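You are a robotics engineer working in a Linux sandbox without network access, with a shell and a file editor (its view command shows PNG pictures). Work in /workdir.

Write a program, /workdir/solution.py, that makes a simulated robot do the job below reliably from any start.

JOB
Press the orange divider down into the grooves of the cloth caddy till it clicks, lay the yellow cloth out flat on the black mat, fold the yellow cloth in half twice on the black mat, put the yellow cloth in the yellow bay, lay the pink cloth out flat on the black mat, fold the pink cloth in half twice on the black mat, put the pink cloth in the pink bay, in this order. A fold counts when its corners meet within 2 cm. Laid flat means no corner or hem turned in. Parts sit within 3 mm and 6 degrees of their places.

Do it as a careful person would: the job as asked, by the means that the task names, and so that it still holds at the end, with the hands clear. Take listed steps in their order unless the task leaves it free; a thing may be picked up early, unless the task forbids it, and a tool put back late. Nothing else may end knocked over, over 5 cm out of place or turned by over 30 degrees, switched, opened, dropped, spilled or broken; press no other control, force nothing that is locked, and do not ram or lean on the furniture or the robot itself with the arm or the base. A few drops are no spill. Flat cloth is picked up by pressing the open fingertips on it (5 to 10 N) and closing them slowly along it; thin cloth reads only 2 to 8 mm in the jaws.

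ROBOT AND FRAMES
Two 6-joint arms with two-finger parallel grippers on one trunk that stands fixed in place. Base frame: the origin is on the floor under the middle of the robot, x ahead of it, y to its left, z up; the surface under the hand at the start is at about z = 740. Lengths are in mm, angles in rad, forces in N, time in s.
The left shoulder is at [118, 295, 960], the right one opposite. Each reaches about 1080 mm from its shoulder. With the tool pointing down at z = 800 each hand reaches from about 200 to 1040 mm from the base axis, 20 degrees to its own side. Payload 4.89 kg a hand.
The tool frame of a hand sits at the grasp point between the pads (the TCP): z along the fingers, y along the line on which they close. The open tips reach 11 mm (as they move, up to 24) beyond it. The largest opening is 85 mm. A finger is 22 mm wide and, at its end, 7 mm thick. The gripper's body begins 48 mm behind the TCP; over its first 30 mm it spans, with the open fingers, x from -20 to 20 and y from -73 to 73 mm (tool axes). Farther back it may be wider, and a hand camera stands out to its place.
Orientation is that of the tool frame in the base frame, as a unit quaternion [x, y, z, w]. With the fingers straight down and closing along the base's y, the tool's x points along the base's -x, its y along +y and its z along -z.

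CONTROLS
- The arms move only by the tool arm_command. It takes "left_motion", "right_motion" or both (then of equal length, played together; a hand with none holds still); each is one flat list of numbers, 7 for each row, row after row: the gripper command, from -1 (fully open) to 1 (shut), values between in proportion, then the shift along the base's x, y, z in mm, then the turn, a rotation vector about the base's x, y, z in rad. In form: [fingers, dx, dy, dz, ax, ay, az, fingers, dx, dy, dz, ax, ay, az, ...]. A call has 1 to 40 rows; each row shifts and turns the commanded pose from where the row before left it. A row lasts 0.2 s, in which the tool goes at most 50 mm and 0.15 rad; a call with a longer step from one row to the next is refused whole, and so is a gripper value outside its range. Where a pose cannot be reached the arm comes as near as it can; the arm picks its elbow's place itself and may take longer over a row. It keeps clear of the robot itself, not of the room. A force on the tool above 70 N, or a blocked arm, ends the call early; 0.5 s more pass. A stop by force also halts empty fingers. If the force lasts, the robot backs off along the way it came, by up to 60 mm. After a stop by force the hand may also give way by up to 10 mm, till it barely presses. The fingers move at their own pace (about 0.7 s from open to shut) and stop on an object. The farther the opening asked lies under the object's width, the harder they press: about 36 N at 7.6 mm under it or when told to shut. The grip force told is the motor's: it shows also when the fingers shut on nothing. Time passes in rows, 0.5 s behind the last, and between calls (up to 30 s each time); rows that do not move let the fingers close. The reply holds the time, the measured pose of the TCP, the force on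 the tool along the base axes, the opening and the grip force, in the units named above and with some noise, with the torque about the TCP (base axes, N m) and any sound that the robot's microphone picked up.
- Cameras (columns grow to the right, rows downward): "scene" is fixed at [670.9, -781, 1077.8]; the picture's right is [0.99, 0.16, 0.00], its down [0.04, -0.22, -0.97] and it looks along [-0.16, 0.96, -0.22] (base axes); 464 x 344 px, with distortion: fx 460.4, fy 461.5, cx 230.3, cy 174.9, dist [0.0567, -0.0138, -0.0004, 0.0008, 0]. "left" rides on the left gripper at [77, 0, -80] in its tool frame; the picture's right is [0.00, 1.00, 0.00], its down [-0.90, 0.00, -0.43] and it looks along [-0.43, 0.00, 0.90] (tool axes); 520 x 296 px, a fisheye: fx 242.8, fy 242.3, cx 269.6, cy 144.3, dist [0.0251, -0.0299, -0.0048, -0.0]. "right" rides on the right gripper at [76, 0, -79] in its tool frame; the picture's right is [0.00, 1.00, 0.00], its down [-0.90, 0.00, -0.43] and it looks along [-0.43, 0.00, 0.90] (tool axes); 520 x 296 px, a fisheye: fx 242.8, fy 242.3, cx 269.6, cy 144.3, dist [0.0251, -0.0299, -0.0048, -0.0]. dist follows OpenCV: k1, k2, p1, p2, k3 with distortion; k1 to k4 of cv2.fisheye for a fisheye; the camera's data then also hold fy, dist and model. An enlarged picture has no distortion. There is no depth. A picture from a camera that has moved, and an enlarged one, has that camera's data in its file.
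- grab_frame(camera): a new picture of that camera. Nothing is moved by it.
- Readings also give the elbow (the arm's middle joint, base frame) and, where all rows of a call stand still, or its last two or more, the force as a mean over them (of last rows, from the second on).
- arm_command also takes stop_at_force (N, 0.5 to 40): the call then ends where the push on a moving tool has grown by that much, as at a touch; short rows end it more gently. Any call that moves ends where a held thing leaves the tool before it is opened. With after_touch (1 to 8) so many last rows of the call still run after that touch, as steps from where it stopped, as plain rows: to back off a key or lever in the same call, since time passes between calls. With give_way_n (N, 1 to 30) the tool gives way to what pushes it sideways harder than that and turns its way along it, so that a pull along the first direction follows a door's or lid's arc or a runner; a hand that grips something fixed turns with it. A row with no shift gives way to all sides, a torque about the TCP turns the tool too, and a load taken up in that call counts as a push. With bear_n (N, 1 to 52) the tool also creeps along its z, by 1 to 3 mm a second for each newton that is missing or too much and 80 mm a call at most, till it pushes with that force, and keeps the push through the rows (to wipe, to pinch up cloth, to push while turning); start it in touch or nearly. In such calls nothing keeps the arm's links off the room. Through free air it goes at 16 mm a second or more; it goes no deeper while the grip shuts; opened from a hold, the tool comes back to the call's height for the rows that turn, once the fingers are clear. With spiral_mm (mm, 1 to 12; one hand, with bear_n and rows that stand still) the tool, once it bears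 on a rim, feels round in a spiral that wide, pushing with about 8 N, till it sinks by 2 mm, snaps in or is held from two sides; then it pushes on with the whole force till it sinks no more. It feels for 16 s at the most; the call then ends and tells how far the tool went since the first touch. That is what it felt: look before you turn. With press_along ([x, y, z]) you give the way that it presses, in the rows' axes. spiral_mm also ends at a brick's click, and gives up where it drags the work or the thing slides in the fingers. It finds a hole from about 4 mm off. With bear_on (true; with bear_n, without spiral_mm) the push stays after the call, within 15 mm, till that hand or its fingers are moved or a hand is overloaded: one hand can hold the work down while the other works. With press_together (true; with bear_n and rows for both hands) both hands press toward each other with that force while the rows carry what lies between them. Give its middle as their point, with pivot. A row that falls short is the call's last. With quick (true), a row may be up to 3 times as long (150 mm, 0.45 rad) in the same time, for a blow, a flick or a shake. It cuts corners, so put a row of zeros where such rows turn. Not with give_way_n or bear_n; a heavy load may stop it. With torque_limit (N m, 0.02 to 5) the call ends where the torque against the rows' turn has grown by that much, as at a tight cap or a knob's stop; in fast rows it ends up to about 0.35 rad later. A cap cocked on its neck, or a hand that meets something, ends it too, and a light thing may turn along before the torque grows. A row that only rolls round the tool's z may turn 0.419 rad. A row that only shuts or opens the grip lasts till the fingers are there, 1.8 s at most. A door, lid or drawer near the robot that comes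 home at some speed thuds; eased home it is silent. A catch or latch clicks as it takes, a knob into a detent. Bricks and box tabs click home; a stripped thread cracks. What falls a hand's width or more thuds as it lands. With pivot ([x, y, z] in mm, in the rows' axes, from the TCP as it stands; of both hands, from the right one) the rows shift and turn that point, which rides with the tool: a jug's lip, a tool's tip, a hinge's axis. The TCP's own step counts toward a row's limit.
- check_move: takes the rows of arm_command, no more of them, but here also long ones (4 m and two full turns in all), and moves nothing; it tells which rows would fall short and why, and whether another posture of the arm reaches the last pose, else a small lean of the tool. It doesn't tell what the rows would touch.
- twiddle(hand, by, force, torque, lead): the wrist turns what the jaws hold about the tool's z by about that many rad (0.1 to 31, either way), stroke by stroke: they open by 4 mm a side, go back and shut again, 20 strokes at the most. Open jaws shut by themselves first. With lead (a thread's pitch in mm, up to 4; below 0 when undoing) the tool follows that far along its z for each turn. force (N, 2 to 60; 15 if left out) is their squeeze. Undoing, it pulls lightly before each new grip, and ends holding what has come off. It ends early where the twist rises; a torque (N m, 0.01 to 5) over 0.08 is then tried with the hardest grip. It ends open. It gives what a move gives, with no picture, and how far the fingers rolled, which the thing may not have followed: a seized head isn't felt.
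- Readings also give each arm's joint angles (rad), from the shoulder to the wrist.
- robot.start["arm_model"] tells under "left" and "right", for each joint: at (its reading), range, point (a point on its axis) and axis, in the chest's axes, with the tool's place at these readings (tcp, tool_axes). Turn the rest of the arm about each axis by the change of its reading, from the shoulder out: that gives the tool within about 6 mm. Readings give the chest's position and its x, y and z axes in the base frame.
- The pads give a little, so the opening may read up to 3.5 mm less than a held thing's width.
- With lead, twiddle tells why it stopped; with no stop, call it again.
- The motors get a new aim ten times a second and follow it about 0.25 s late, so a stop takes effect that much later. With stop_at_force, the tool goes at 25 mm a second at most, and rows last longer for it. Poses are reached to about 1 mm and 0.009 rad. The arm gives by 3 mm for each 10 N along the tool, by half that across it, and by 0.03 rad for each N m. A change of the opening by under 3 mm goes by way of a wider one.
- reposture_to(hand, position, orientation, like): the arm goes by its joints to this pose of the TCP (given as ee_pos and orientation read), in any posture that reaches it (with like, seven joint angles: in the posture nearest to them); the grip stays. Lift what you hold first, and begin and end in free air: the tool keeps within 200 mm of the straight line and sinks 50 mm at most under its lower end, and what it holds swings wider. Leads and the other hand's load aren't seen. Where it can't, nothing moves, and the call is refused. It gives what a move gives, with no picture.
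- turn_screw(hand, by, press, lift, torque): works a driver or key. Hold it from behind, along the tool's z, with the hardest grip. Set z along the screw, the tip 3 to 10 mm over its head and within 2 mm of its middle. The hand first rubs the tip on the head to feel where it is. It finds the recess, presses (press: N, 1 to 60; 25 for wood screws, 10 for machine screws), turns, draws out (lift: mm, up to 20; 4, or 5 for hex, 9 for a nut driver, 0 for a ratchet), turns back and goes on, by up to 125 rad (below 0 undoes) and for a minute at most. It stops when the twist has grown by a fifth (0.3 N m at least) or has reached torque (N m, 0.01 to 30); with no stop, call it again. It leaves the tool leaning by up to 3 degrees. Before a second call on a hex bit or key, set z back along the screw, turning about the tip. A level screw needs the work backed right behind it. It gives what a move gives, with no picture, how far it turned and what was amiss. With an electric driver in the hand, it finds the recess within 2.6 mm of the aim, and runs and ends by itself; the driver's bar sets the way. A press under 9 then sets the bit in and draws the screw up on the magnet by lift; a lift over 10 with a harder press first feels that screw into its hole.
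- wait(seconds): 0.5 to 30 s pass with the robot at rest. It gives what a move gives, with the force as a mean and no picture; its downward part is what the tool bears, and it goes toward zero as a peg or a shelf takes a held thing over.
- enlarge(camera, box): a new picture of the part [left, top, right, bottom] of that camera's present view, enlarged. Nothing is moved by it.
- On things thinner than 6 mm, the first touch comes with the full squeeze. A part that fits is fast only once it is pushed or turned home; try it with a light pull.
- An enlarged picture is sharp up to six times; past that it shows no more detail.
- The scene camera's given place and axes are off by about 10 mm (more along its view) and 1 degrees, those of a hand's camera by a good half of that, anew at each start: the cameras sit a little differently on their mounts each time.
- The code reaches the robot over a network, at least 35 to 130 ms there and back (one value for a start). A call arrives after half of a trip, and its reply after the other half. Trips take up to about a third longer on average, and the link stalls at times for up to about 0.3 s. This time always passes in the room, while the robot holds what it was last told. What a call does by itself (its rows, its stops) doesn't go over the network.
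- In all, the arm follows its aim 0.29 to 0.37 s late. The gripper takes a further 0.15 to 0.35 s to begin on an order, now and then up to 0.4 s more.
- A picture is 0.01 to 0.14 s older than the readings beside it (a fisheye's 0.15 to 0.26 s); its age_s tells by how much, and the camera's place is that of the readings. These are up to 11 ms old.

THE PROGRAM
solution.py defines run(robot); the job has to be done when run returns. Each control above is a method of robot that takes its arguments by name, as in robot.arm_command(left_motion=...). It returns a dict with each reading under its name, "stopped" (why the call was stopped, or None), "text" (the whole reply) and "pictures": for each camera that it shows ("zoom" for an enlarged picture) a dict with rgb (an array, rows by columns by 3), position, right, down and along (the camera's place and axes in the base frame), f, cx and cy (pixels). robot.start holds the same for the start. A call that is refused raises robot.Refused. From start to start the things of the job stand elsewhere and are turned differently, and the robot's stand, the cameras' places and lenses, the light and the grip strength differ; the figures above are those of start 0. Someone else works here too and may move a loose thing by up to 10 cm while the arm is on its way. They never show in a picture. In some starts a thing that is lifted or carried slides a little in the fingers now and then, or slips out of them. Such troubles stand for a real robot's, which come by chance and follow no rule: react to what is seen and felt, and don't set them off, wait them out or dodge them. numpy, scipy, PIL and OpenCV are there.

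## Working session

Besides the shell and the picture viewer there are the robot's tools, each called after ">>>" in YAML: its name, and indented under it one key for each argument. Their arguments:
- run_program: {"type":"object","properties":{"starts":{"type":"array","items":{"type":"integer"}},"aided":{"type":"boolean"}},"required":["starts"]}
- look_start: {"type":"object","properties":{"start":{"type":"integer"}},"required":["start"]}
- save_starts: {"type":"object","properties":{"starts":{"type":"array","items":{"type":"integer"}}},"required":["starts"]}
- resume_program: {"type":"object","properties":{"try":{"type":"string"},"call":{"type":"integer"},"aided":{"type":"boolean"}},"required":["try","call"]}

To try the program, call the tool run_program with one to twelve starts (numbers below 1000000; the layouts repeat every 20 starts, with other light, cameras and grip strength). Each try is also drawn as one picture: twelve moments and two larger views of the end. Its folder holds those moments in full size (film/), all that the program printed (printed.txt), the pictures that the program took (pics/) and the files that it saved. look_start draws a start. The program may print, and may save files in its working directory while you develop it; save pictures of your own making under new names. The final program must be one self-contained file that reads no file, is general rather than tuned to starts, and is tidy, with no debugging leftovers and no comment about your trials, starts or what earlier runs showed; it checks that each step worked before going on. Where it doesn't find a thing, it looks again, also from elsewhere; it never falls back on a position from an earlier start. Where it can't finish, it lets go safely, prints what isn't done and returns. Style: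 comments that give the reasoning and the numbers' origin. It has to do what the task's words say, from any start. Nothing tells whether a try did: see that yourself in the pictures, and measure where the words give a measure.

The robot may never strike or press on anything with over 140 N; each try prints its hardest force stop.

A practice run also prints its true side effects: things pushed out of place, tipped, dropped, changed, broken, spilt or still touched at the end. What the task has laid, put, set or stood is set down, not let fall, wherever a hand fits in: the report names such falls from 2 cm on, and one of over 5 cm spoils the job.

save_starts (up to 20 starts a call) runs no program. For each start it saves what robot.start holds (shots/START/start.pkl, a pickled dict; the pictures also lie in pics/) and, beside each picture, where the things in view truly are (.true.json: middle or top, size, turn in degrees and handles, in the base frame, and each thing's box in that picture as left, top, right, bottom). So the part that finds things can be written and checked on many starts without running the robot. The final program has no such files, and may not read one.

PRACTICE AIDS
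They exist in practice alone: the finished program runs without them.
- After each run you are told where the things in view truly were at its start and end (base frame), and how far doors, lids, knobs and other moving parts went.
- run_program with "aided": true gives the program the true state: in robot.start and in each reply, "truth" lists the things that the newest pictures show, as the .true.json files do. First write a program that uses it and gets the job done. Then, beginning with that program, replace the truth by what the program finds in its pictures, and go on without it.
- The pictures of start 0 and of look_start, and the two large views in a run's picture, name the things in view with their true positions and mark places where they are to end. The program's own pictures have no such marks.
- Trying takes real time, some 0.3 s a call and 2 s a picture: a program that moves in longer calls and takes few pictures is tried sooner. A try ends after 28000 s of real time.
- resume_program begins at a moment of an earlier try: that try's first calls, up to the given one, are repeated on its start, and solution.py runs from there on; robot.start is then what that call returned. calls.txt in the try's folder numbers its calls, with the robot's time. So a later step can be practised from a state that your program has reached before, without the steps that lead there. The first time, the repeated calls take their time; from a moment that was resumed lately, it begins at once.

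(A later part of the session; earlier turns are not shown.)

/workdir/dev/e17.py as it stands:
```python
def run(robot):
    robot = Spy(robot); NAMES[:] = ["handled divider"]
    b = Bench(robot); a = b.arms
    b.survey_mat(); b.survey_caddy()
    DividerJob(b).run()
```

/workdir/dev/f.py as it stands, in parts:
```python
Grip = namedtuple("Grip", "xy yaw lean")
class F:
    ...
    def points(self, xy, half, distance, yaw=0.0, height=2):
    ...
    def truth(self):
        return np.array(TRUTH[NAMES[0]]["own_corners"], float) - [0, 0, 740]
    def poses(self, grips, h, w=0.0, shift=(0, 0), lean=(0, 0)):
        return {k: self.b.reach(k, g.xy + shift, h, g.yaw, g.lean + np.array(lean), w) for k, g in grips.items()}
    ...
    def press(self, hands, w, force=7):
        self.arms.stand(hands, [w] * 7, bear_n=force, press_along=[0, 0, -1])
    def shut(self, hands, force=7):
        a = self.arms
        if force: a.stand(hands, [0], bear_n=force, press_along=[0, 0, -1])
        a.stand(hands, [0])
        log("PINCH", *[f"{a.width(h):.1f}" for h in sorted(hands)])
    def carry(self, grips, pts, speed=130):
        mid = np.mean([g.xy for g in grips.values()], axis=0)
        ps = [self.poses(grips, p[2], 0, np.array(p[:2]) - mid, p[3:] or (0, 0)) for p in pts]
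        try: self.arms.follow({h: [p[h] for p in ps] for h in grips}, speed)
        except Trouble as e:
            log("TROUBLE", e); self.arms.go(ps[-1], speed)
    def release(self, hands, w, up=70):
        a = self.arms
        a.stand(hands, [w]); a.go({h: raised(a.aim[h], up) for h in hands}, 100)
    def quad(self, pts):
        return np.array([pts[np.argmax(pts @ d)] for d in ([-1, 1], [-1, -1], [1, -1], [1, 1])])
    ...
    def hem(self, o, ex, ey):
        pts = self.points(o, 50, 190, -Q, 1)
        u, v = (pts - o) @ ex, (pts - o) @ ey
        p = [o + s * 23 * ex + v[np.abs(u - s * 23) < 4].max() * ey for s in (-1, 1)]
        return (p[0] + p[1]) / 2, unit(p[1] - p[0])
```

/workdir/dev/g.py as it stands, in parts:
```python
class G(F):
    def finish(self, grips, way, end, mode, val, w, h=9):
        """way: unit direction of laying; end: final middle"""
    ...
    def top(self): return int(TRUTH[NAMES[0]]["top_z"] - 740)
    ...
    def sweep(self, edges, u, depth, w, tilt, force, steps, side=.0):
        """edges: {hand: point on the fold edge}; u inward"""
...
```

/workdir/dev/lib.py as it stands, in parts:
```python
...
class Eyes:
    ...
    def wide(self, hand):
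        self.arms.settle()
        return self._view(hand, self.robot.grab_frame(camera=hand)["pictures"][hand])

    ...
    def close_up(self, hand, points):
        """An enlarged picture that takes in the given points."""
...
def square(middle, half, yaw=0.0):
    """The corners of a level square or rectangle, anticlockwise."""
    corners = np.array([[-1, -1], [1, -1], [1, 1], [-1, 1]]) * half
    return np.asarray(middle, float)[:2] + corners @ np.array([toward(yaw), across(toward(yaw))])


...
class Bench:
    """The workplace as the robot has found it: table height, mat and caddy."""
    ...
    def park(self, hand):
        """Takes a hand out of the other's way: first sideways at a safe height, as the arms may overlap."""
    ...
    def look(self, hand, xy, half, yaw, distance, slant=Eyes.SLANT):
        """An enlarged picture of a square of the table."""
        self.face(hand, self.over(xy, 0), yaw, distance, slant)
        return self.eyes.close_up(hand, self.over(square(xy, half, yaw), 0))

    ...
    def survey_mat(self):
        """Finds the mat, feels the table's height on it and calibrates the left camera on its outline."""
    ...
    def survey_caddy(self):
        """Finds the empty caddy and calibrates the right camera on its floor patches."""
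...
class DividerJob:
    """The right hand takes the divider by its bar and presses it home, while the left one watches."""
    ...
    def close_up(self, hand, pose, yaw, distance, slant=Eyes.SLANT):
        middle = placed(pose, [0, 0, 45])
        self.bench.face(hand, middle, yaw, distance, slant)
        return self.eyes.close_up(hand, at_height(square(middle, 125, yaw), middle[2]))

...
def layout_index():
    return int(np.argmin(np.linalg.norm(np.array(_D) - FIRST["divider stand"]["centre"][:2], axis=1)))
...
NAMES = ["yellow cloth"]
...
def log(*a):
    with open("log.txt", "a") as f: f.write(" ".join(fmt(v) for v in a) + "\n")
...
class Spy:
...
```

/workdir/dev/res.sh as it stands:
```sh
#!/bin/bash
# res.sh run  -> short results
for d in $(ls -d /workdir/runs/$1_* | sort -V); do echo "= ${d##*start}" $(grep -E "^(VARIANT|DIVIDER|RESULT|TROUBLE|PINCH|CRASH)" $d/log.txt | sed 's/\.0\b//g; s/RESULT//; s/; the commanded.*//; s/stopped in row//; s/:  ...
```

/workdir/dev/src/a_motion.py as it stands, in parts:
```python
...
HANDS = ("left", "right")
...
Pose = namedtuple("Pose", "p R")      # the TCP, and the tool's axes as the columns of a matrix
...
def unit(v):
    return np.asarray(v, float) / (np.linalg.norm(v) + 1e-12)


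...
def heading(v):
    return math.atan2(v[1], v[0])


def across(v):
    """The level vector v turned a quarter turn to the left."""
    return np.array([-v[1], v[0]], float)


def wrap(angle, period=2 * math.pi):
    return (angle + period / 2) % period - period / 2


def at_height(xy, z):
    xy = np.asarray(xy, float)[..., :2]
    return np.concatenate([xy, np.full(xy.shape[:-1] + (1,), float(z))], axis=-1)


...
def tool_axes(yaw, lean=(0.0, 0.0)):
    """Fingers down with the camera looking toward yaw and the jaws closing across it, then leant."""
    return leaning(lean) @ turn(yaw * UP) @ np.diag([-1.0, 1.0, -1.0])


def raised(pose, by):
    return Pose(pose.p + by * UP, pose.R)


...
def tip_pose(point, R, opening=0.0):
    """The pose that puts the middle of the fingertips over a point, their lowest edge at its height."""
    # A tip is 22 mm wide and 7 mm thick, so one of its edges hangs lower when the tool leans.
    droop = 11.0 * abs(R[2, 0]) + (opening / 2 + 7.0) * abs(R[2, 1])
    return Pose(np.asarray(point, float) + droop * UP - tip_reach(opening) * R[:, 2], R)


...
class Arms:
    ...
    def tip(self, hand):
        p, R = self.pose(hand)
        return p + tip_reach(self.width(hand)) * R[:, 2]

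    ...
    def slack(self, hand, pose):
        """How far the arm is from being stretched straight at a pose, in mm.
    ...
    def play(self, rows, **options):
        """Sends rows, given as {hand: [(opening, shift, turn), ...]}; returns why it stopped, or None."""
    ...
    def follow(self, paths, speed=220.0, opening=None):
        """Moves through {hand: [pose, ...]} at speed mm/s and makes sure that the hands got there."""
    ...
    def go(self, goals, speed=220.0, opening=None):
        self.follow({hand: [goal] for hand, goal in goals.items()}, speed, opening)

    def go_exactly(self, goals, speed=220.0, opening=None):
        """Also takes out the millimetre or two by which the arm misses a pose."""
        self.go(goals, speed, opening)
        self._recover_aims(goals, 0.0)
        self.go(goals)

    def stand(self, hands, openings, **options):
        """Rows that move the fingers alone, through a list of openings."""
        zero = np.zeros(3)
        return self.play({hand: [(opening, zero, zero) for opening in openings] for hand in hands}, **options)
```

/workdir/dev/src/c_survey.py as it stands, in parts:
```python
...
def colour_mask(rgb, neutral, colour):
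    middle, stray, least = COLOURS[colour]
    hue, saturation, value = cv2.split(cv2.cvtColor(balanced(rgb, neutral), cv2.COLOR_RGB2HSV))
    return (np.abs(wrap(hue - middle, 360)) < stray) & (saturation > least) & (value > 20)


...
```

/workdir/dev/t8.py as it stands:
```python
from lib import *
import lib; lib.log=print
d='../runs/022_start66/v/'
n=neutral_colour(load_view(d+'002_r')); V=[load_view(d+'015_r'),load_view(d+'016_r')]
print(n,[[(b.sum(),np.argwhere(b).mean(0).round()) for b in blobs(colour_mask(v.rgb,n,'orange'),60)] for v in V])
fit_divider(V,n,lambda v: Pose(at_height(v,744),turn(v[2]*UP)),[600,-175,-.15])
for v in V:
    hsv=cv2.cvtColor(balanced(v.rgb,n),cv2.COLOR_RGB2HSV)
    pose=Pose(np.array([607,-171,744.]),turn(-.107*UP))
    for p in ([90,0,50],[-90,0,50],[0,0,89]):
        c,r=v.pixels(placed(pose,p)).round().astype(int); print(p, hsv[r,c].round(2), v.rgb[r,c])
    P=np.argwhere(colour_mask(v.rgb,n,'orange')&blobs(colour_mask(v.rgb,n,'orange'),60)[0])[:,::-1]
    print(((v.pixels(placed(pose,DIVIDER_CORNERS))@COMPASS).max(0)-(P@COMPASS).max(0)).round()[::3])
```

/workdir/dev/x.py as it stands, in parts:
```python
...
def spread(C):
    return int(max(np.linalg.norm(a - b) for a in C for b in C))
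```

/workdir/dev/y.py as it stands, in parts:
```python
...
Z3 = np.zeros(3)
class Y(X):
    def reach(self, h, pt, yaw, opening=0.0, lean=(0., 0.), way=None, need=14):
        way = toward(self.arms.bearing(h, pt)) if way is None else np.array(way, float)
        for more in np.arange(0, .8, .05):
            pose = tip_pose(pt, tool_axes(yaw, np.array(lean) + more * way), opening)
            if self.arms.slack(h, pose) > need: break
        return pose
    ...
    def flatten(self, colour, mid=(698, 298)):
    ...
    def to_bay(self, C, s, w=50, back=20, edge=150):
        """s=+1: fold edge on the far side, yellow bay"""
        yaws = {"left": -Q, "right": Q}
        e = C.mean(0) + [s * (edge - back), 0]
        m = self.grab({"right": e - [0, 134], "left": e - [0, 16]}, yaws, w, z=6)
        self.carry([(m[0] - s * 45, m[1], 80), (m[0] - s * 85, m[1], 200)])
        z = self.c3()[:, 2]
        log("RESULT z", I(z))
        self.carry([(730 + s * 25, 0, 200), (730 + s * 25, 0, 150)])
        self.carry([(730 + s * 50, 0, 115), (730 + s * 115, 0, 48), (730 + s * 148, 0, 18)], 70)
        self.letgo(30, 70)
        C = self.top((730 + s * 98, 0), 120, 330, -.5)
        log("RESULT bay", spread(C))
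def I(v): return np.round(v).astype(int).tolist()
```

```bash
cd /workdir/dev; python3 - <<'EOF'
s=open('src/c_survey.py').read()
s=s.replace('''    return (np.abs(wrap(hue - middle, 360)) < stray) & (saturation > least) & (value > 20)''','''    # Where bright light clips the red channel, the hue drifts away from red.
    drift = 4.0 * (rgb[..., 0] > 248)
    return (np.abs(wrap(hue - middle - drift * np.sign(middle), 360)) < stray + drift) & (saturation > least) & (value > 20)''')
open('src/c_survey.py','w').write(s)
EOF
cat > h.py <<'EOF'

class H(G):
    def note(self, tag, two=False):
        self.b.eyes.robot.grab_frame(camera="left"); T = self.truth()
        if two: log("RESULT", tag, I((T[0] - T[1])[:2]), I((T[3] - T[2])[:2]))
        else: log("RESULT", tag, I((T - T[2])[[0, 1, 3], :3 if tag[0] == "z" else 2]), *([] if tag[0] == "z" else [f"S{spread(T[:, :2])}", self.top()]))
    def come(self, grips, w, h):
        a = self.arms
        if len(grips) == 2: a.go({"left": self.poses(grips, 110, w)["left"]}, opening=w); a.go(self.poses(grips, 110, w), opening=w)
        a.go_exactly(self.poses(grips, h + 22, w), opening=w)
        a.go(self.poses(grips, h, w), speed=100)
    def fold1(self, lean, wipe, end=180):
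        C = self.quad(self.points((698, 298), 200, 480))
        near, far = C[:2].mean(0), C[2:].mean(0); ex = unit(far - near)
        g = {"right": Grip(near + 10 * ex, heading(ex), np.zeros(2)), "left": Grip(far - 10 * ex, heading(ex), np.zeros(2))}
        m = (near + far) / 2
        self.come(g, 40, 3); self.press(HANDS, 40); self.shut(HANDS)
        self.carry(g, [(*m, 60)])
        g["right"] = g["right"]._replace(lean=-lean * ex, xy=g["right"].xy - 3 * ex)
        self.carry(g, [(m[0], 330, 160), (m[0], end + 220, 160)])
        self.finish(g, np.array([0, -1.]), np.array([m[0], end]), "wipe", wipe, 30)
        pts = self.points((698, end + 65), 175, 420); self.note("f1", 1)
        return pts
    def retreat(self, w, d=30):
        a = self.arms
        a.stand(HANDS, [w]); a.go({k: Pose(a.aim[k].p - d * a.aim[k].R[:, 2], a.aim[k].R) for k in HANDS}, 60)
        a.go({k: raised(a.aim[k], 70) for k in HANDS}, 100)
    def ridge2(self, pts, backs):
        f = self
        C = f.quad(pts); ex = unit(C[2] + C[3] - C[0] - C[1]); ey = across(ex)
        o, c = (C[0] + C[3]) / 2, (C[1] + C[2]) / 2
        c = c + ((pts - c) @ ey)[np.abs((pts - c) @ ex) < 25].min() * ey
        o = o + ((pts - o) @ ey)[np.abs((pts - o) @ ex) < 25].max() * ey
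        o, hx = f.hem(o, ex, ey); hy = across(hx)
        lean = .5
        g = {"left": Grip(o + (.5 - 11 * math.cos(lean)) * hy, heading(hx) - Q, -lean * hy), "right": Grip(c + 13 * ey, heading(ex) + Q, 0 * ey)}
        f.come(g, 40, 4); f.press(HANDS, 40); f.shut(HANDS)
        m = (g["left"].xy + g["right"].xy) / 2
        f.carry(g, [(*m, 80), (730, m[1], 165), (795, m[1], 165)]); f.note("z")
        gk = lambda k: {h: g[h]._replace(lean=g[h].lean + k * bk * ex) for h, bk in zip(HANDS, backs)}
        f.carry(gk(.6), [(740, m[1], 125)], 100)
        f.carry(gk(1), [(628, m[1], 26), (580, m[1], 10)], 100)
        f.retreat(26)
    def edge_pinch(self, h, e, u, yaw, t0, t1, depth, w, steps, fixed, force=7):
        a = self.arms
        c = e + (depth - w / 2) * u
        R = lambda t: tool_axes(yaw, t * u)
        self.come({h: Grip(c, yaw, t0 * u)}, w, 4); self.press([h], w, force)
        os_ = np.linspace(w, 0, steps + 1); ts = [t0 + (t1 - t0) * (n / steps) ** 2 for n in range(steps + 1)]
        step = (w - 4) / 2 / (steps - 1) * fixed
        rows = []
        for n in range(steps):
            rows.append((os_[n + 1], Z3, Z3))
            if n < steps - 1:
                rows.append((os_[n + 1], 23 * (R(ts[n + 1]) - R(ts[n + 2]))[:, 2] + at_height(step * u, 0), Rotation.from_matrix(R(ts[n + 2]) @ R(ts[n + 1]).T).as_rotvec()))
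        a.play({h: rows}, bear_n=force, press_along=[0, 0, -1]); self.shut([h], 0)
        return Grip(a.tip(h)[:2], yaw, np.zeros(2))
    def over2(self, pts, t0, t1, depth, w, steps, fixed):
        f = self; a = self.arms
        C = f.quad(pts); ex = unit(C[2] + C[3] - C[0] - C[1]); ey = across(ex)
        def end(p, s):
            sel = np.abs((pts - p) @ ey) < 6
            return p + s * (s * (pts[sel] - p) @ ex).max() * ex
        E = {"left": end(C[3] - 15 * ey, 1), "right": end(C[2] + 14 * ey, 1)}
        T = {"left": end(C[0] - 17 * ey, -1) + 2 * ex, "right": end(C[1] + 14 * ey, -1)}
        gl = f.edge_pinch("left", E["left"], -ex, heading(ex) - Q, t0, t1, depth, w, steps, fixed)
        f.b.eyes.close_up("left", at_height(square(gl.xy, 40), 745))
        cr = E["right"] - (depth - w / 2) * ex
        for l in np.arange(0, .7, .03):
            if a.slack("right", tip_pose(at_height(cr, 770), tool_axes(Q, l * ey), w)) > 11: break
        g = {"right": Grip(cr, heading(ex) + Q, l * ey)}
        a.go(f.poses(g, 120, w), opening=w)
        f.come(g, w, 4); f.press(["right"], w); f.shut(["right"])
        g["left"] = gl
        radius = 150 - depth
        def pose(h, t):
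            s = .5 * (1 - math.cos(math.pi * t)) / 2 + .5 * t
            lean = g[h].lean * (1 - t) + ex * (.7 * t - (t1 * (1 - t) if h == "left" else 0))
            return f.b.reach(h, g[h].xy + s * (T[h] + depth * ex - g[h].xy), .82 * radius * math.sin(math.pi * t) + 3 + 9 * t, g[h].yaw, lean)
        def run(ts):
            try: a.follow({h: [pose(h, t) for t in ts] for h in HANDS}, 110)
            except Trouble as e: log("TROUBLE", e); a.go({h: pose(h, ts[-1]) for h in HANDS}, 110)
        run(np.arange(1, 8) / 14); f.b.eyes.wide("left"); log("RESULT z", I(f.truth()[2:, 2]))
        run(np.arange(8, 15) / 14); f.b.eyes.wide("left")
        f.retreat(30, 45)
    def tobay(self, pts, X, depth, w, tilt, force, steps, yl):
        f = self
        x0 = pts[:, 0].min(); band = pts[pts[:, 0] < x0 + 40]
        ys = {"left": band[:, 1].max() - 15, "right": band[:, 1].min() + 15}
        gap = max(0, 121 - ys["left"] + ys["right"]); ys["left"] += gap / 2; ys["right"] -= gap / 2
        E = {h: np.array([pts[np.abs(pts[:, 1] - y) < 8, 0].min(), y]) for h, y in ys.items()}
        g = f.sweep(E, np.array([1., 0]), depth, w, tilt, force, steps, side=.1)
        f.b.eyes.close_up("left", at_height(square(g["left"].xy, 40), 745))
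        m = (g["left"].xy + g["right"].xy) / 2
        y = yl - (g["left"].xy[1] - m[1])
        xh = min(m[0] + 100, 740)
        f.carry(g, [(m[0] + 30, m[1], 80), (xh, m[1], 180), (xh, m[1] - 30, 250)]); f.note("z")
        g = {h: v._replace(xy=np.array([m[0], v.xy[1]])) for h, v in g.items()}
        f.carry(g, [(X + 60, 190, 250), (X + 80, -8, 235), (X + 110, -8, 205), (X + 130, -8, 160), (X + 130, y, 155)])
        f.carry(g, [(X + 103, y, 110), (X + 35, y, 44), (X, y, 20)], 70)
        f.release(HANDS, 24, 110)
        f.b.park("right"); f.b.look("left", (X + 60, 0), 120, -.5, 330); f.note("bay")
def begin(robot):
    robot = Spy(robot); NAMES[:] = ["handled divider"]
    b = Bench(robot)
    b.survey_mat(); b.survey_caddy()
    DividerJob(b).run()
    b.park("right")
    x = Y.__new__(Y); x.arms, x.eyes, x.table, x.robot, x.park = b.arms, b.eyes, 740.0, robot, b.arms.aim["right"]
    return b, x, layout_index()
EOF
cat > e18.py <<'EOF'

VE = [(.06, .3, 48, 54, 7, 0), (.08, .35, 33, 40, 5, 1), (.06, .3, 48, 54, 7, 1)]
VR = [(.7, .7), (.7, 0), (.7, -.3)]
VC = [(25, 40, .08, 4, 4), (25, 44, 0, 3, 1)]
def run(robot):
    b, x, k = begin(robot)
    for n, colour in enumerate(("yellow", "pink")):
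        A, C = (k // 3) % 2, (k + n) % 2
        log("VARIANT |", "RE"[k // 6] + str(k % 3), colour[0], f"A{A} C{C}")
        x.flatten(colour)
        f = H(b, colour)
        pts = f.fold1(.15, [6, 4.2][A])
        if k < 6: f.ridge2(pts, VR[k % 3])
        else: f.over2(pts, *VE[k % 3])
        pts = f.points((635, 245), 130, 350, height=4); f.note("f2")
        if k < 6: f.tobay(pts, [828, 632][n] - 55, *VC[C], 77)
        elif n == 0:
            L = ["left"]; g = {"left": Grip(np.array([pts[:, 0].max() - 12, 245]), -Q, np.zeros(2))}
            f.come(g, 50, 5); f.press(L, 50); f.shut(L)
            f.carry(g, [(640, 245, 120), (430, 400, 120), (380, 450, 20)]); f.release(L, 60, 150)
EOF
./mk.sh x.py y.py f.py g.py h.py e18.py; python3 t8.py | grep fit_div; cat > res2.sh <<'EOF'
#!/bin/bash
/workdir/dev/res.sh $1 200 | awk -F'VARIANT \\|' '{split($1,a," "); if(NF==1) print $0; for(i=2;i<=NF;i++) print $i, "=" a[2]}' | sed 's/PINCH/P/g; s/  */ /g; s/\[\[/[/g; s/\]\]/]/g; s/\],\[/][/g; s/\] \[/][/g' | sort
EOF
```

```text
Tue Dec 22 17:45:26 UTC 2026
fit_divider [ 6.07036741e+02 -1.70273925e+02 -1.08757375e-01] 0.9615412446817233
```

>>> run_program:
  starts: [80,81,82,83,84,85,86,87,88,89,90,91]
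  aided: true

```text
start 80: the program ran to its end; ended at 580 s after 356 calls; force stops 0; side effects: none; picture: runs/023_start80/film.png
truly, at the start (base frame, mm): handled divider middle [620.0, -181.0, 788.0], turned 3.0 degrees; yellow cloth middle [630.0, 671.0, 755.0], its own corners [[554.0, 775.0, 747.0], [554.0, 568.0, 744.0], [705.0, 582.0, 741.0], [712.0, 776.0, 741.0]], 36% lying open; black mat top [730.0, 330.0, 740.0], turned 90.0 degrees; yellow bay top [828.0, 0.0, 744.0], turned 90.0 degrees; pink cloth middle [831.0, 671.0, 754.0], its own corners [[723.0, 769.0, 743.0], [744.0, 578.0, 741.0], [887.0, 573.0, 741.0], [900.0, 764.0, 741.0]], 37% lying open; pink bay top [632.0, 0.0, 744.0], turned 90.0 degrees; cloth caddy middle [730.0, 0.0, 760.0], turned -90.0 degrees; divider stand middle [620.0, -181.0, 751.0], turned 3.0 degrees
truly, at the end (base frame, mm): handled divider middle [731.0, 0.0, 789.0], turned 90.0 degrees; yellow cloth middle [845.0, -44.0, 766.0], its own corners [[859.0, 17.0, 746.0], [884.0, -24.0, 745.0], [883.0, -125.0, 741.0], [902.0, 11.0, 758.0]], 23% lying open; black mat top [730.0, 330.0, 740.0], turned 90.0 degrees; yellow bay top [829.0, 0.0, 744.0], turned 90.0 degrees; pink cloth middle [627.0, 12.0, 749.0], its own corners [[699.0, 90.0, 745.0], [707.0, 79.0, 746.0], [707.0, 66.0, 747.0], [695.0, 80.0, 749.0]], 27% lying open; pink bay top [633.0, 0.0, 744.0], turned 90.0 degrees; cloth caddy middle [731.0, 0.0, 760.0], turned -90.0 degrees; silicone spacer middle [380.0, -305.0, 749.0], turned -90.0 degrees; divider stand middle [620.0, -181.0, 751.0], turned 3.0 degrees; silicone spacer middle [392.0, -355.0, 749.0], turned -90.0 degrees; carriage plate middle [540.0, -370.0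, 762.0], turned -90.0 degrees; carriage rest middle [540.0, -370.0, 747.0], turned -90.0 degrees; silicone spacer middle [380.0, -405.0, 749.0], turned -90.0 degrees; silicone spacer middle [392.0, -455.0, 749.0], turned -90.0 degrees; belt clamp middle [380.0, -530.0, 749.0], turned -96.0 degrees

start 81: the program ran to its end; ended at 600 s after 376 calls; force stops 0; side effects: none; picture: runs/023_start81/film.png
truly, at the start (base frame, mm): handled divider middle [673.0, -190.0, 788.0], turned 20.0 degrees; yellow cloth middle [630.0, 671.0, 755.0], its own corners [[554.0, 775.0, 747.0], [554.0, 568.0, 744.0], [705.0, 582.0, 741.0], [712.0, 776.0, 741.0]], 36% lying open; black mat top [730.0, 330.0, 740.0], turned 90.0 degrees; yellow bay top [828.0, 0.0, 744.0], turned 90.0 degrees; pink cloth middle [831.0, 671.0, 754.0], its own corners [[723.0, 769.0, 743.0], [744.0, 578.0, 741.0], [887.0, 573.0, 741.0], [900.0, 764.0, 741.0]], 37% lying open; pink bay top [632.0, 0.0, 744.0], turned 90.0 degrees; cloth caddy middle [730.0, 0.0, 760.0], turned -90.0 degrees; divider stand middle [673.0, -190.0, 751.0], turned 20.0 degrees; silicone spacer middle [380.0, -305.0, 749.0], turned -90.0 degrees
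truly, at the end (base frame, mm): handled divider middle [730.0, 2.0, 789.0], turned 90.0 degrees; yellow cloth middle [831.0, -4.0, 755.0], its own corners [[861.0, 96.0, 745.0], [909.0, 12.0, 747.0], [909.0, 16.0, 745.0], [921.0, 69.0, 745.0]], 30% lying open; black mat top [730.0, 330.0, 740.0], turned 90.0 degrees; yellow bay top [828.0, 2.0, 744.0], turned 90.0 degrees; pink cloth middle [629.0, 16.0, 750.0], its own corners [[700.0, 92.0, 745.0], [705.0, 84.0, 746.0], [708.0, 77.0, 746.0], [680.0, 96.0, 752.0]], 27% lying open; pink bay top [632.0, 2.0, 744.0], turned 90.0 degrees; cloth caddy middle [730.0, 2.0, 760.0], turned -90.0 degrees; silicone spacer middle [380.0, -305.0, 749.0], turned -90.0 degrees; silicone spacer middle [392.0, -355.0, 749.0], turned -90.0 degrees; divider stand middle [673.0, -190.0, 751.0], turned 20.0 degrees; carriage plate middle [540.0, -370.0, 762.0], turned -90.0 degrees; silicone spacer middle [380.0, -405.0, 749.0], turned -90.0 degrees; silicone spacer middle [392.0, -455.0, 749.0], turned -90.0 degrees; belt clamp middle [380.0, -530.0, 749.0], turned -96.0 degrees

start 82: the program ran to its end; ended at 555 s after 368 calls; force stops 0; side effects: none; picture: runs/023_start82/film.png
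truly, at the start (base frame, mm): handled divider middle [620.0, -191.0, 788.0], turned 12.0 degrees; yellow cloth middle [630.0, 671.0, 755.0], its own corners [[554.0, 775.0, 747.0], [554.0, 568.0, 744.0], [705.0, 582.0, 741.0], [712.0, 776.0, 741.0]], 36% lying open; black mat top [730.0, 330.0, 740.0], turned 90.0 degrees; yellow bay top [828.0, 0.0, 744.0], turned 90.0 degrees; pink cloth middle [831.0, 671.0, 754.0], its own corners [[723.0, 769.0, 743.0], [744.0, 578.0, 741.0], [887.0, 573.0, 741.0], [900.0, 764.0, 741.0]], 37% lying open; pink bay top [632.0, 0.0, 744.0], turned 90.0 degrees; cloth caddy middle [730.0, 0.0, 760.0], turned -90.0 degrees; divider stand middle [620.0, -191.0, 751.0], turned 12.0 degrees
truly, at the end (base frame, mm): handled divider middle [708.0, 1.0, 789.0], turned 89.0 degrees; yellow cloth middle [801.0, 12.0, 750.0], its own corners [[862.0, 93.0, 745.0], [862.0, 89.0, 748.0], [869.0, 63.0, 745.0], [885.0, 76.0, 757.0]], 29% lying open; black mat top [730.0, 330.0, 740.0], turned 90.0 degrees; yellow bay top [806.0, 0.0, 744.0], turned 89.0 degrees; pink cloth middle [626.0, 13.0, 749.0], its own corners [[699.0, 79.0, 745.0], [707.0, 72.0, 745.0], [707.0, 80.0, 746.0], [705.0, 73.0, 750.0]], 28% lying open; pink bay top [610.0, 3.0, 744.0], turned 89.0 degrees; cloth caddy middle [708.0, 1.0, 760.0], turned -91.0 degrees; silicone spacer middle [380.0, -305.0, 749.0], turned -90.0 degrees; silicone spacer middle [392.0, -355.0, 749.0], turned -90.0 degrees; divider stand middle [620.0, -191.0, 751.0], turned 12.0 degrees; carriage plate middle [540.0, -370.0, 762.0], turned -90.0 degrees; silicone spacer middle [380.0, -405.0, 749.0], turned -90.0 degrees; silicone spacer middle [392.0, -455.0, 749.0], turned -90.0 degrees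; belt clamp middle [380.0, -530.0, 749.0], turned -96.0 degrees

start 83: the program ran to its end; ended at 612 s after 385 calls; force stops 0; side effects: none; picture: runs/023_start83/film.png
truly, at the start (base frame, mm): handled divider middle [780.0, -194.0, 788.0], turned 11.0 degrees; yellow cloth middle [630.0, 671.0, 755.0], its own corners [[554.0, 775.0, 747.0], [554.0, 568.0, 744.0], [705.0, 582.0, 741.0], [712.0, 776.0, 741.0]], 36% lying open; black mat top [730.0, 330.0, 740.0], turned 90.0 degrees; yellow bay top [828.0, 0.0, 744.0], turned 90.0 degrees; pink cloth middle [831.0, 671.0, 754.0], its own corners [[723.0, 769.0, 743.0], [744.0, 578.0, 741.0], [887.0, 573.0, 741.0], [900.0, 764.0, 741.0]], 37% lying open; pink bay top [632.0, 0.0, 744.0], turned 90.0 degrees; cloth caddy middle [730.0, 0.0, 760.0], turned -90.0 degrees; divider stand middle [780.0, -194.0, 751.0], turned 11.0 degrees; silicone spacer middle [380.0, -305.0, 749.0], turned -90.0 degrees; carriage plate middle [540.0, -370.0, 762.0], turned -90.0 degrees
truly, at the end (base frame, mm): handled divider middle [718.0, -2.0, 789.0], turned 90.0 degrees; yellow cloth middle [836.0, -27.0, 761.0], its own corners [[885.0, 91.0, 745.0], [864.0, -52.0, 745.0], [860.0, -103.0, 741.0], [903.0, 63.0, 746.0]], 32% lying open; black mat top [730.0, 330.0, 740.0], turned 90.0 degrees; yellow bay top [816.0, -3.0, 744.0], turned 90.0 degrees; pink cloth middle [617.0, 10.0, 749.0], its own corners [[680.0, 92.0, 745.0], [693.0, 82.0, 745.0], [694.0, 68.0, 746.0], [695.0, 69.0, 748.0]], 28% lying open; pink bay top [620.0, -2.0, 744.0], turned 90.0 degrees; cloth caddy middle [718.0, -2.0, 760.0], turned -90.0 degrees; silicone spacer middle [380.0, -305.0, 749.0], turned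 -90.0 degrees; silicone spacer middle [392.0, -355.0, 749.0], turned -90.0 degrees; carriage plate middle [540.0, -370.0, 762.0], turned -90.0 degrees; silicone spacer middle [380.0, -405.0, 749.0], turned -90.0 degrees; divider stand middle [780.0, -194.0, 751.0], turned 11.0 degrees; silicone spacer middle [392.0, -455.0, 749.0], turned -90.0 degrees; belt clamp middle [380.0, -530.0, 749.0], turned -96.0 degrees

start 84: the program ran to its end; ended at 545 s after 370 calls; force stops 0; side effects: none; picture: runs/023_start84/film.png
truly, at the start (base frame, mm): handled divider middle [726.0, -195.0, 788.0], turned -13.0 degrees; yellow cloth middle [630.0, 671.0, 755.0], its own corners [[554.0, 775.0, 747.0], [554.0, 568.0, 744.0], [705.0, 582.0, 741.0], [712.0, 776.0, 741.0]], 36% lying open; black mat top [730.0, 330.0, 740.0], turned 90.0 degrees; yellow bay top [828.0, 0.0, 744.0], turned 90.0 degrees; pink cloth middle [831.0, 671.0, 754.0], its own corners [[723.0, 769.0, 743.0], [744.0, 578.0, 741.0], [887.0, 573.0, 741.0], [900.0, 764.0, 741.0]], 37% lying open; pink bay top [632.0, 0.0, 744.0], turned 90.0 degrees; cloth caddy middle [730.0, 0.0, 760.0], turned -90.0 degrees; divider stand middle [726.0, -195.0, 751.0], turned -13.0 degrees
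truly, at the end (base frame, mm): handled divider middle [711.0, 0.0, 789.0], turned 89.0 degrees; yellow cloth middle [810.0, 16.0, 753.0], its own corners [[866.0, 81.0, 745.0], [876.0, 76.0, 745.0], [877.0, 78.0, 745.0], [889.0, 92.0, 745.0]], 27% lying open; black mat top [730.0, 330.0, 740.0], turned 90.0 degrees; yellow bay top [809.0, -1.0, 744.0], turned 89.0 degrees; pink cloth middle [631.0, 9.0, 751.0], its own corners [[703.0, 95.0, 745.0], [708.0, 88.0, 745.0], [704.0, 53.0, 748.0], [708.0, 50.0, 748.0]], 27% lying open; pink bay top [613.0, 2.0, 744.0], turned 89.0 degrees; cloth caddy middle [711.0, 0.0, 760.0], turned -91.0 degrees; silicone spacer middle [380.0, -305.0, 749.0], turned -90.0 degrees; silicone spacer middle [392.0, -355.0, 749.0], turned -90.0 degrees; divider stand middle [726.0, -195.0, 751.0], turned -13.0 degrees; carriage plate middle [540.0, -370.0, 762.0], turned -90.0 degrees; silicone spacer middle [380.0, -405.0, 749.0], turned -90.0 degrees; silicone spacer middle [392.0, -455.0, 749.0], turned -90.0 degrees; belt clamp middle [380.0, -530.0, 749.0], turned -96.0 degrees

start 85: the program ran to its end; ended at 568 s after 369 calls; force stops 0; side effects: none; picture: runs/023_start85/film.png
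truly, at the start (base frame, mm): handled divider middle [632.0, -184.0, 788.0], turned 22.0 degrees; yellow cloth middle [630.0, 671.0, 755.0], its own corners [[554.0, 775.0, 747.0], [554.0, 568.0, 744.0], [705.0, 582.0, 741.0], [712.0, 776.0, 741.0]], 36% lying open; black mat top [730.0, 330.0, 740.0], turned 90.0 degrees; yellow bay top [828.0, 0.0, 744.0], turned 90.0 degrees; pink cloth middle [831.0, 671.0, 754.0], its own corners [[723.0, 769.0, 743.0], [744.0, 578.0, 741.0], [887.0, 573.0, 741.0], [900.0, 764.0, 741.0]], 37% lying open; pink bay top [632.0, 0.0, 744.0], turned 90.0 degrees; cloth caddy middle [730.0, 0.0, 760.0], turned -90.0 degrees; divider stand middle [632.0, -184.0, 751.0], turned 22.0 degrees; silicone spacer middle [380.0, -305.0, 749.0], turned -90.0 degrees
truly, at the end (base frame, mm): handled divider middle [731.0, 0.0, 789.0], turned 90.0 degrees; yellow cloth middle [837.0, -25.0, 758.0], its own corners [[896.0, 90.0, 745.0], [870.0, -100.0, 745.0], [861.0, -50.0, 748.0], [906.0, 63.0, 745.0]], 31% lying open; black mat top [730.0, 330.0, 740.0], turned 90.0 degrees; yellow bay top [829.0, 0.0, 744.0], turned 90.0 degrees; pink cloth middle [633.0, -1.0, 758.0], its own corners [[675.0, 91.0, 745.0], [658.0, -18.0, 745.0], [696.0, -9.0, 745.0], [711.0, 68.0, 745.0]], 26% lying open; pink bay top [633.0, 0.0, 744.0], turned 90.0 degrees; cloth caddy middle [731.0, 0.0, 760.0], turned -90.0 degrees; silicone spacer middle [380.0, -305.0, 749.0], turned -90.0 degrees; silicone spacer middle [392.0, -355.0, 749.0], turned -90.0 degrees; divider stand middle [632.0, -184.0, 751.0], turned 22.0 degrees; carriage plate middle [540.0, -370.0, 762.0], turned -90.0 degrees; silicone spacer middle [380.0, -405.0, 749.0], turned -90.0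 degrees; silicone spacer middle [392.0, -455.0, 749.0], turned -90.0 degrees; belt clamp middle [380.0, -530.0, 749.0], turned -96.0 degrees

start 86: the program ran to its end; ended at 536 s after 345 calls; force stops 0; side effects: none; picture: runs/023_start86/film.png
truly, at the start (base frame, mm): handled divider middle [607.0, -171.0, 788.0], turned -6.0 degrees; yellow cloth middle [630.0, 671.0, 755.0], its own corners [[554.0, 775.0, 747.0], [554.0, 568.0, 744.0], [705.0, 582.0, 741.0], [712.0, 776.0, 741.0]], 36% lying open; black mat top [730.0, 330.0, 740.0], turned 90.0 degrees; yellow bay top [828.0, 0.0, 744.0], turned 90.0 degrees; pink cloth middle [831.0, 671.0, 754.0], its own corners [[723.0, 769.0, 743.0], [744.0, 578.0, 741.0], [887.0, 573.0, 741.0], [900.0, 764.0, 741.0]], 37% lying open; pink bay top [632.0, 0.0, 744.0], turned 90.0 degrees; cloth caddy middle [730.0, 0.0, 760.0], turned -90.0 degrees; divider stand middle [607.0, -171.0, 751.0], turned -6.0 degrees
truly, at the end (base frame, mm): handled divider middle [732.0, 6.0, 806.0], turned 90.0 degrees; yellow cloth middle [405.0, 423.0, 749.0], its own corners [[500.0, 475.0, 741.0], [502.0, 450.0, 744.0], [362.0, 441.0, 741.0], [485.0, 455.0, 741.0]], 26% lying open; black mat top [730.0, 330.0, 740.0], turned 90.0 degrees; yellow bay top [828.0, 5.0, 744.0], turned 90.0 degrees; pink cloth middle [646.0, 244.0, 748.0], its own corners [[578.0, 313.0, 741.0], [573.0, 297.0, 741.0], [592.0, 312.0, 754.0], [582.0, 317.0, 752.0]], 24% lying open; pink bay top [632.0, 4.0, 744.0], turned 90.0 degrees; silicone spacer middle [380.0, -305.0, 749.0], turned -90.0 degrees; silicone spacer middle [392.0, -355.0, 749.0], turned -90.0 degrees; divider stand middle [607.0, -171.0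, 751.0], turned -6.0 degrees; carriage plate middle [540.0, -370.0, 762.0], turned -90.0 degrees; silicone spacer middle [380.0, -405.0, 749.0], turned -90.0 degrees; silicone spacer middle [392.0, -455.0, 749.0], turned -90.0 degrees; cloth caddy middle [730.0, 5.0, 760.0], turned -90.0 degrees; belt clamp middle [380.0, -530.0, 749.0], turned -96.0 degrees

start 87: the program ran to its end; ended at 541 s after 363 calls; force stops 0; side effects: none; picture: runs/023_start87/film.png
truly, at the start (base frame, mm): handled divider middle [612.0, -170.0, 788.0], turned 1.0 degrees; yellow cloth middle [630.0, 671.0, 755.0], its own corners [[554.0, 775.0, 747.0], [554.0, 568.0, 744.0], [705.0, 582.0, 741.0], [712.0, 776.0, 741.0]], 36% lying open; black mat top [730.0, 330.0, 740.0], turned 90.0 degrees; yellow bay top [828.0, 0.0, 744.0], turned 90.0 degrees; pink cloth middle [831.0, 671.0, 754.0], its own corners [[723.0, 769.0, 743.0], [744.0, 578.0, 741.0], [887.0, 573.0, 741.0], [900.0, 764.0, 741.0]], 37% lying open; pink bay top [632.0, 0.0, 744.0], turned 90.0 degrees; divider stand middle [612.0, -170.0, 751.0], turned 1.0 degrees; cloth caddy middle [730.0, 0.0, 760.0], turned -90.0 degrees; silicone spacer middle [380.0, -305.0, 749.0], turned -90.0 degrees
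truly, at the end (base frame, mm): handled divider middle [731.0, 2.0, 789.0], turned 90.0 degrees; yellow cloth middle [397.0, 424.0, 748.0], its own corners [[497.0, 449.0, 741.0], [492.0, 450.0, 743.0], [439.0, 467.0, 741.0], [421.0, 457.0, 741.0]], 25% lying open; black mat top [730.0, 330.0, 740.0], turned 90.0 degrees; yellow bay top [829.0, 2.0, 744.0], turned 90.0 degrees; pink cloth middle [642.0, 230.0, 747.0], its own corners [[559.0, 299.0, 743.0], [565.0, 290.0, 741.0], [715.0, 202.0, 755.0], [572.0, 312.0, 758.0]], 26% lying open; pink bay top [633.0, 1.0, 744.0], turned 90.0 degrees; silicone spacer middle [380.0, -305.0, 749.0], turned -90.0 degrees; silicone spacer middle [392.0, -355.0, 749.0], turned -90.0 degrees; divider stand middle [612.0, -170.0, 751.0], turned 1.0 degrees; carriage plate middle [540.0, -370.0, 762.0], turned -90.0 degrees; carriage rest middle [540.0, -370.0, 747.0], turned -90.0 degrees; silicone spacer middle [380.0, -405.0, 749.0], turned -90.0 degrees; silicone spacer middle [392.0, -455.0, 749.0], turned -90.0 degrees; cloth caddy middle [731.0, 2.0, 760.0], turned -90.0 degrees; belt clamp middle [380.0, -530.0, 749.0], turned -96.0 degrees

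start 88: the program ran to its end; ended at 532 s after 347 calls; force stops 0; side effects: none; picture: runs/023_start88/film.png
truly, at the start (base frame, mm): handled divider middle [648.0, -204.0, 788.0], turned -6.0 degrees; yellow cloth middle [630.0, 671.0, 755.0], its own corners [[554.0, 775.0, 747.0], [554.0, 568.0, 744.0], [705.0, 582.0, 741.0], [712.0, 776.0, 741.0]], 36% lying open; black mat top [730.0, 330.0, 740.0], turned 90.0 degrees; yellow bay top [828.0, 0.0, 744.0], turned 90.0 degrees; pink cloth middle [831.0, 671.0, 754.0], its own corners [[723.0, 769.0, 743.0], [744.0, 578.0, 741.0], [887.0, 573.0, 741.0], [900.0, 764.0, 741.0]], 37% lying open; pink bay top [632.0, 0.0, 744.0], turned 90.0 degrees; cloth caddy middle [730.0, 0.0, 760.0], turned -90.0 degrees; divider stand middle [648.0, -204.0, 751.0], turned -6.0 degrees
truly, at the end (base frame, mm): handled divider middle [731.0, 1.0, 789.0], turned 90.0 degrees; yellow cloth middle [408.0, 429.0, 752.0], its own corners [[436.0, 452.0, 743.0], [452.0, 447.0, 741.0], [401.0, 473.0, 741.0], [440.0, 448.0, 744.0]], 25% lying open; black mat top [730.0, 330.0, 740.0], turned 90.0 degrees; yellow bay top [829.0, 1.0, 744.0], turned 90.0 degrees; pink cloth middle [633.0, 245.0, 747.0], its own corners [[551.0, 312.0, 743.0], [553.0, 305.0, 741.0], [621.0, 316.0, 761.0], [609.0, 311.0, 771.0]], 26% lying open; pink bay top [633.0, 1.0, 744.0], turned 90.0 degrees; silicone spacer middle [380.0, -305.0, 749.0], turned -90.0 degrees; silicone spacer middle [392.0, -355.0, 749.0], turned -90.0 degrees; carriage plate middle [540.0, -370.0, 762.0], turned -90.0 degrees; silicone spacer middle [380.0, -405.0, 749.0], turned -90.0 degrees; divider stand middle [648.0, -204.0, 751.0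], turned -6.0 degrees; silicone spacer middle [392.0, -455.0, 749.0], turned -90.0 degrees; cloth caddy middle [731.0, 1.0, 760.0], turned -90.0 degrees; belt clamp middle [380.0, -530.0, 749.0], turned -96.0 degrees

start 89: the program ran to its end; ended at 534 s after 348 calls; force stops 0; side effects: none; picture: runs/023_start89/film.png
truly, at the start (base frame, mm): handled divider middle [644.0, -168.0, 788.0], turned -18.0 degrees; yellow cloth middle [630.0, 671.0, 755.0], its own corners [[554.0, 775.0, 747.0], [554.0, 568.0, 744.0], [705.0, 582.0, 741.0], [712.0, 776.0, 741.0]], 36% lying open; black mat top [730.0, 330.0, 740.0], turned 90.0 degrees; yellow bay top [828.0, 0.0, 744.0], turned 90.0 degrees; pink cloth middle [831.0, 671.0, 754.0], its own corners [[723.0, 769.0, 743.0], [744.0, 578.0, 741.0], [887.0, 573.0, 741.0], [900.0, 764.0, 741.0]], 37% lying open; pink bay top [632.0, 0.0, 744.0], turned 90.0 degrees; cloth caddy middle [730.0, 0.0, 760.0], turned -90.0 degrees; divider stand middle [644.0, -168.0, 751.0], turned -18.0 degrees
truly, at the end (base frame, mm): handled divider middle [732.0, 1.0, 789.0], turned 90.0 degrees; yellow cloth middle [401.0, 417.0, 749.0], its own corners [[494.0, 460.0, 741.0], [498.0, 438.0, 741.0], [476.0, 455.0, 741.0], [477.0, 452.0, 741.0]], 25% lying open; black mat top [730.0, 330.0, 740.0], turned 90.0 degrees; yellow bay top [830.0, 2.0, 744.0], turned 90.0 degrees; pink cloth middle [666.0, 250.0, 747.0], its own corners [[558.0, 313.0, 743.0], [553.0, 299.0, 741.0], [822.0, 332.0, 748.0], [585.0, 292.0, 759.0]], 38% lying open; pink bay top [634.0, 1.0, 744.0], turned 90.0 degrees; silicone spacer middle [380.0, -305.0, 749.0], turned -90.0 degrees; silicone spacer middle [392.0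, -355.0, 749.0], turned -90.0 degrees; carriage plate middle [540.0, -370.0, 762.0], turned -90.0 degrees; silicone spacer middle [380.0, -405.0, 749.0], turned -90.0 degrees; divider stand middle [644.0, -168.0, 751.0], turned -18.0 degrees; silicone spacer middle [392.0, -455.0, 749.0], turned -90.0 degrees; cloth caddy middle [732.0, 1.0, 760.0], turned -90.0 degrees; belt clamp middle [380.0, -530.0, 749.0], turned -96.0 degrees

start 90: the program ran to its end; ended at 536 s after 370 calls; force stops 0; side effects: none; picture: runs/023_start90/film.png
truly, at the start (base frame, mm): handled divider middle [707.0, -206.0, 788.0], turned -4.0 degrees; yellow cloth middle [630.0, 671.0, 755.0], its own corners [[554.0, 775.0, 747.0], [554.0, 568.0, 744.0], [705.0, 582.0, 741.0], [712.0, 776.0, 741.0]], 36% lying open; black mat top [730.0, 330.0, 740.0], turned 90.0 degrees; yellow bay top [828.0, 0.0, 744.0], turned 90.0 degrees; pink cloth middle [831.0, 671.0, 754.0], its own corners [[723.0, 769.0, 743.0], [744.0, 578.0, 741.0], [887.0, 573.0, 741.0], [900.0, 764.0, 741.0]], 37% lying open; pink bay top [632.0, 0.0, 744.0], turned 90.0 degrees; cloth caddy middle [730.0, 0.0, 760.0], turned -90.0 degrees; divider stand middle [707.0, -206.0, 751.0], turned -4.0 degrees; silicone spacer middle [380.0, -305.0, 749.0], turned -90.0 degrees
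truly, at the end (base frame, mm): handled divider middle [731.0, 0.0, 789.0], turned 90.0 degrees; yellow cloth middle [394.0, 428.0, 755.0], its own corners [[493.0, 450.0, 741.0], [494.0, 436.0, 742.0], [362.0, 436.0, 741.0], [413.0, 465.0, 741.0]], 24% lying open; black mat top [730.0, 330.0, 740.0], turned 90.0 degrees; yellow bay top [829.0, 0.0, 744.0], turned 90.0 degrees; pink cloth middle [635.0, 238.0, 747.0], its own corners [[560.0, 295.0, 742.0], [562.0, 288.0, 741.0], [576.0, 315.0, 755.0], [563.0, 316.0, 754.0]], 25% lying open; pink bay top [633.0, 0.0, 744.0], turned 90.0 degrees; silicone spacer middle [380.0, -305.0, 749.0], turned -90.0 degrees; silicone spacer middle [392.0, -355.0, 749.0], turned -90.0 degrees; carriage plate middle [540.0, -370.0, 762.0], turned -90.0 degrees; silicone spacer middle [380.0, -405.0, 749.0], turned -90.0 degrees; silicone spacer middle [392.0, -455.0, 749.0], turned -90.0 degrees; cloth caddy middle [731.0, 0.0, 760.0], turned -90.0 degrees; divider stand middle [707.0, -205.0, 751.0], turned -4.0 degrees; belt clamp middle [380.0, -530.0, 749.0], turned -96.0 degrees

start 91: the program ran to its end; ended at 507 s after 341 calls; force stops 0; side effects: none; picture: runs/023_start91/film.png
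truly, at the start (base frame, mm): handled divider middle [750.0, -177.0, 788.0], turned -26.0 degrees; yellow cloth middle [630.0, 671.0, 755.0], its own corners [[554.0, 775.0, 747.0], [554.0, 568.0, 744.0], [705.0, 582.0, 741.0], [712.0, 776.0, 741.0]], 36% lying open; black mat top [730.0, 330.0, 740.0], turned 90.0 degrees; yellow bay top [828.0, 0.0, 744.0], turned 90.0 degrees; pink cloth middle [831.0, 671.0, 754.0], its own corners [[723.0, 769.0, 743.0], [744.0, 578.0, 741.0], [887.0, 573.0, 741.0], [900.0, 764.0, 741.0]], 37% lying open; pink bay top [632.0, 0.0, 744.0], turned 90.0 degrees; cloth caddy middle [730.0, 0.0, 760.0], turned -90.0 degrees; divider stand middle [750.0, -177.0, 751.0], turned -26.0 degrees
truly, at the end (base frame, mm): handled divider middle [731.0, 0.0, 789.0], turned 90.0 degrees; yellow cloth middle [423.0, 397.0, 757.0], its own corners [[381.0, 376.0, 741.0], [394.0, 389.0, 741.0], [363.0, 425.0, 748.0], [358.0, 401.0, 741.0]], 17% lying open; black mat top [730.0, 330.0, 740.0], turned 90.0 degrees; yellow bay top [829.0, 0.0, 744.0], turned 90.0 degrees; pink cloth middle [628.0, 235.0, 746.0], its own corners [[543.0, 304.0, 743.0], [548.0, 299.0, 741.0], [605.0, 305.0, 754.0], [576.0, 303.0, 765.0]], 26% lying open; pink bay top [633.0, 0.0, 744.0], turned 90.0 degrees; silicone spacer middle [380.0, -305.0, 749.0], turned -90.0 degrees; silicone spacer middle [392.0, -355.0, 749.0], turned -90.0 degrees; carriage plate middle [540.0, -370.0, 762.0], turned -90.0 degrees; silicone spacer middle [380.0, -405.0, 749.0], turned -90.0 degrees; silicone spacer middle [392.0, -455.0, 749.0], turned -90.0 degrees; cloth caddy middle [731.0, 0.0, 760.0], turned -90.0 degrees; divider stand middle [750.0, -177.0, 751.0], turned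 -26.0 degrees; belt clamp middle [380.0, -530.0, 749.0], turned -96.0 degrees
```

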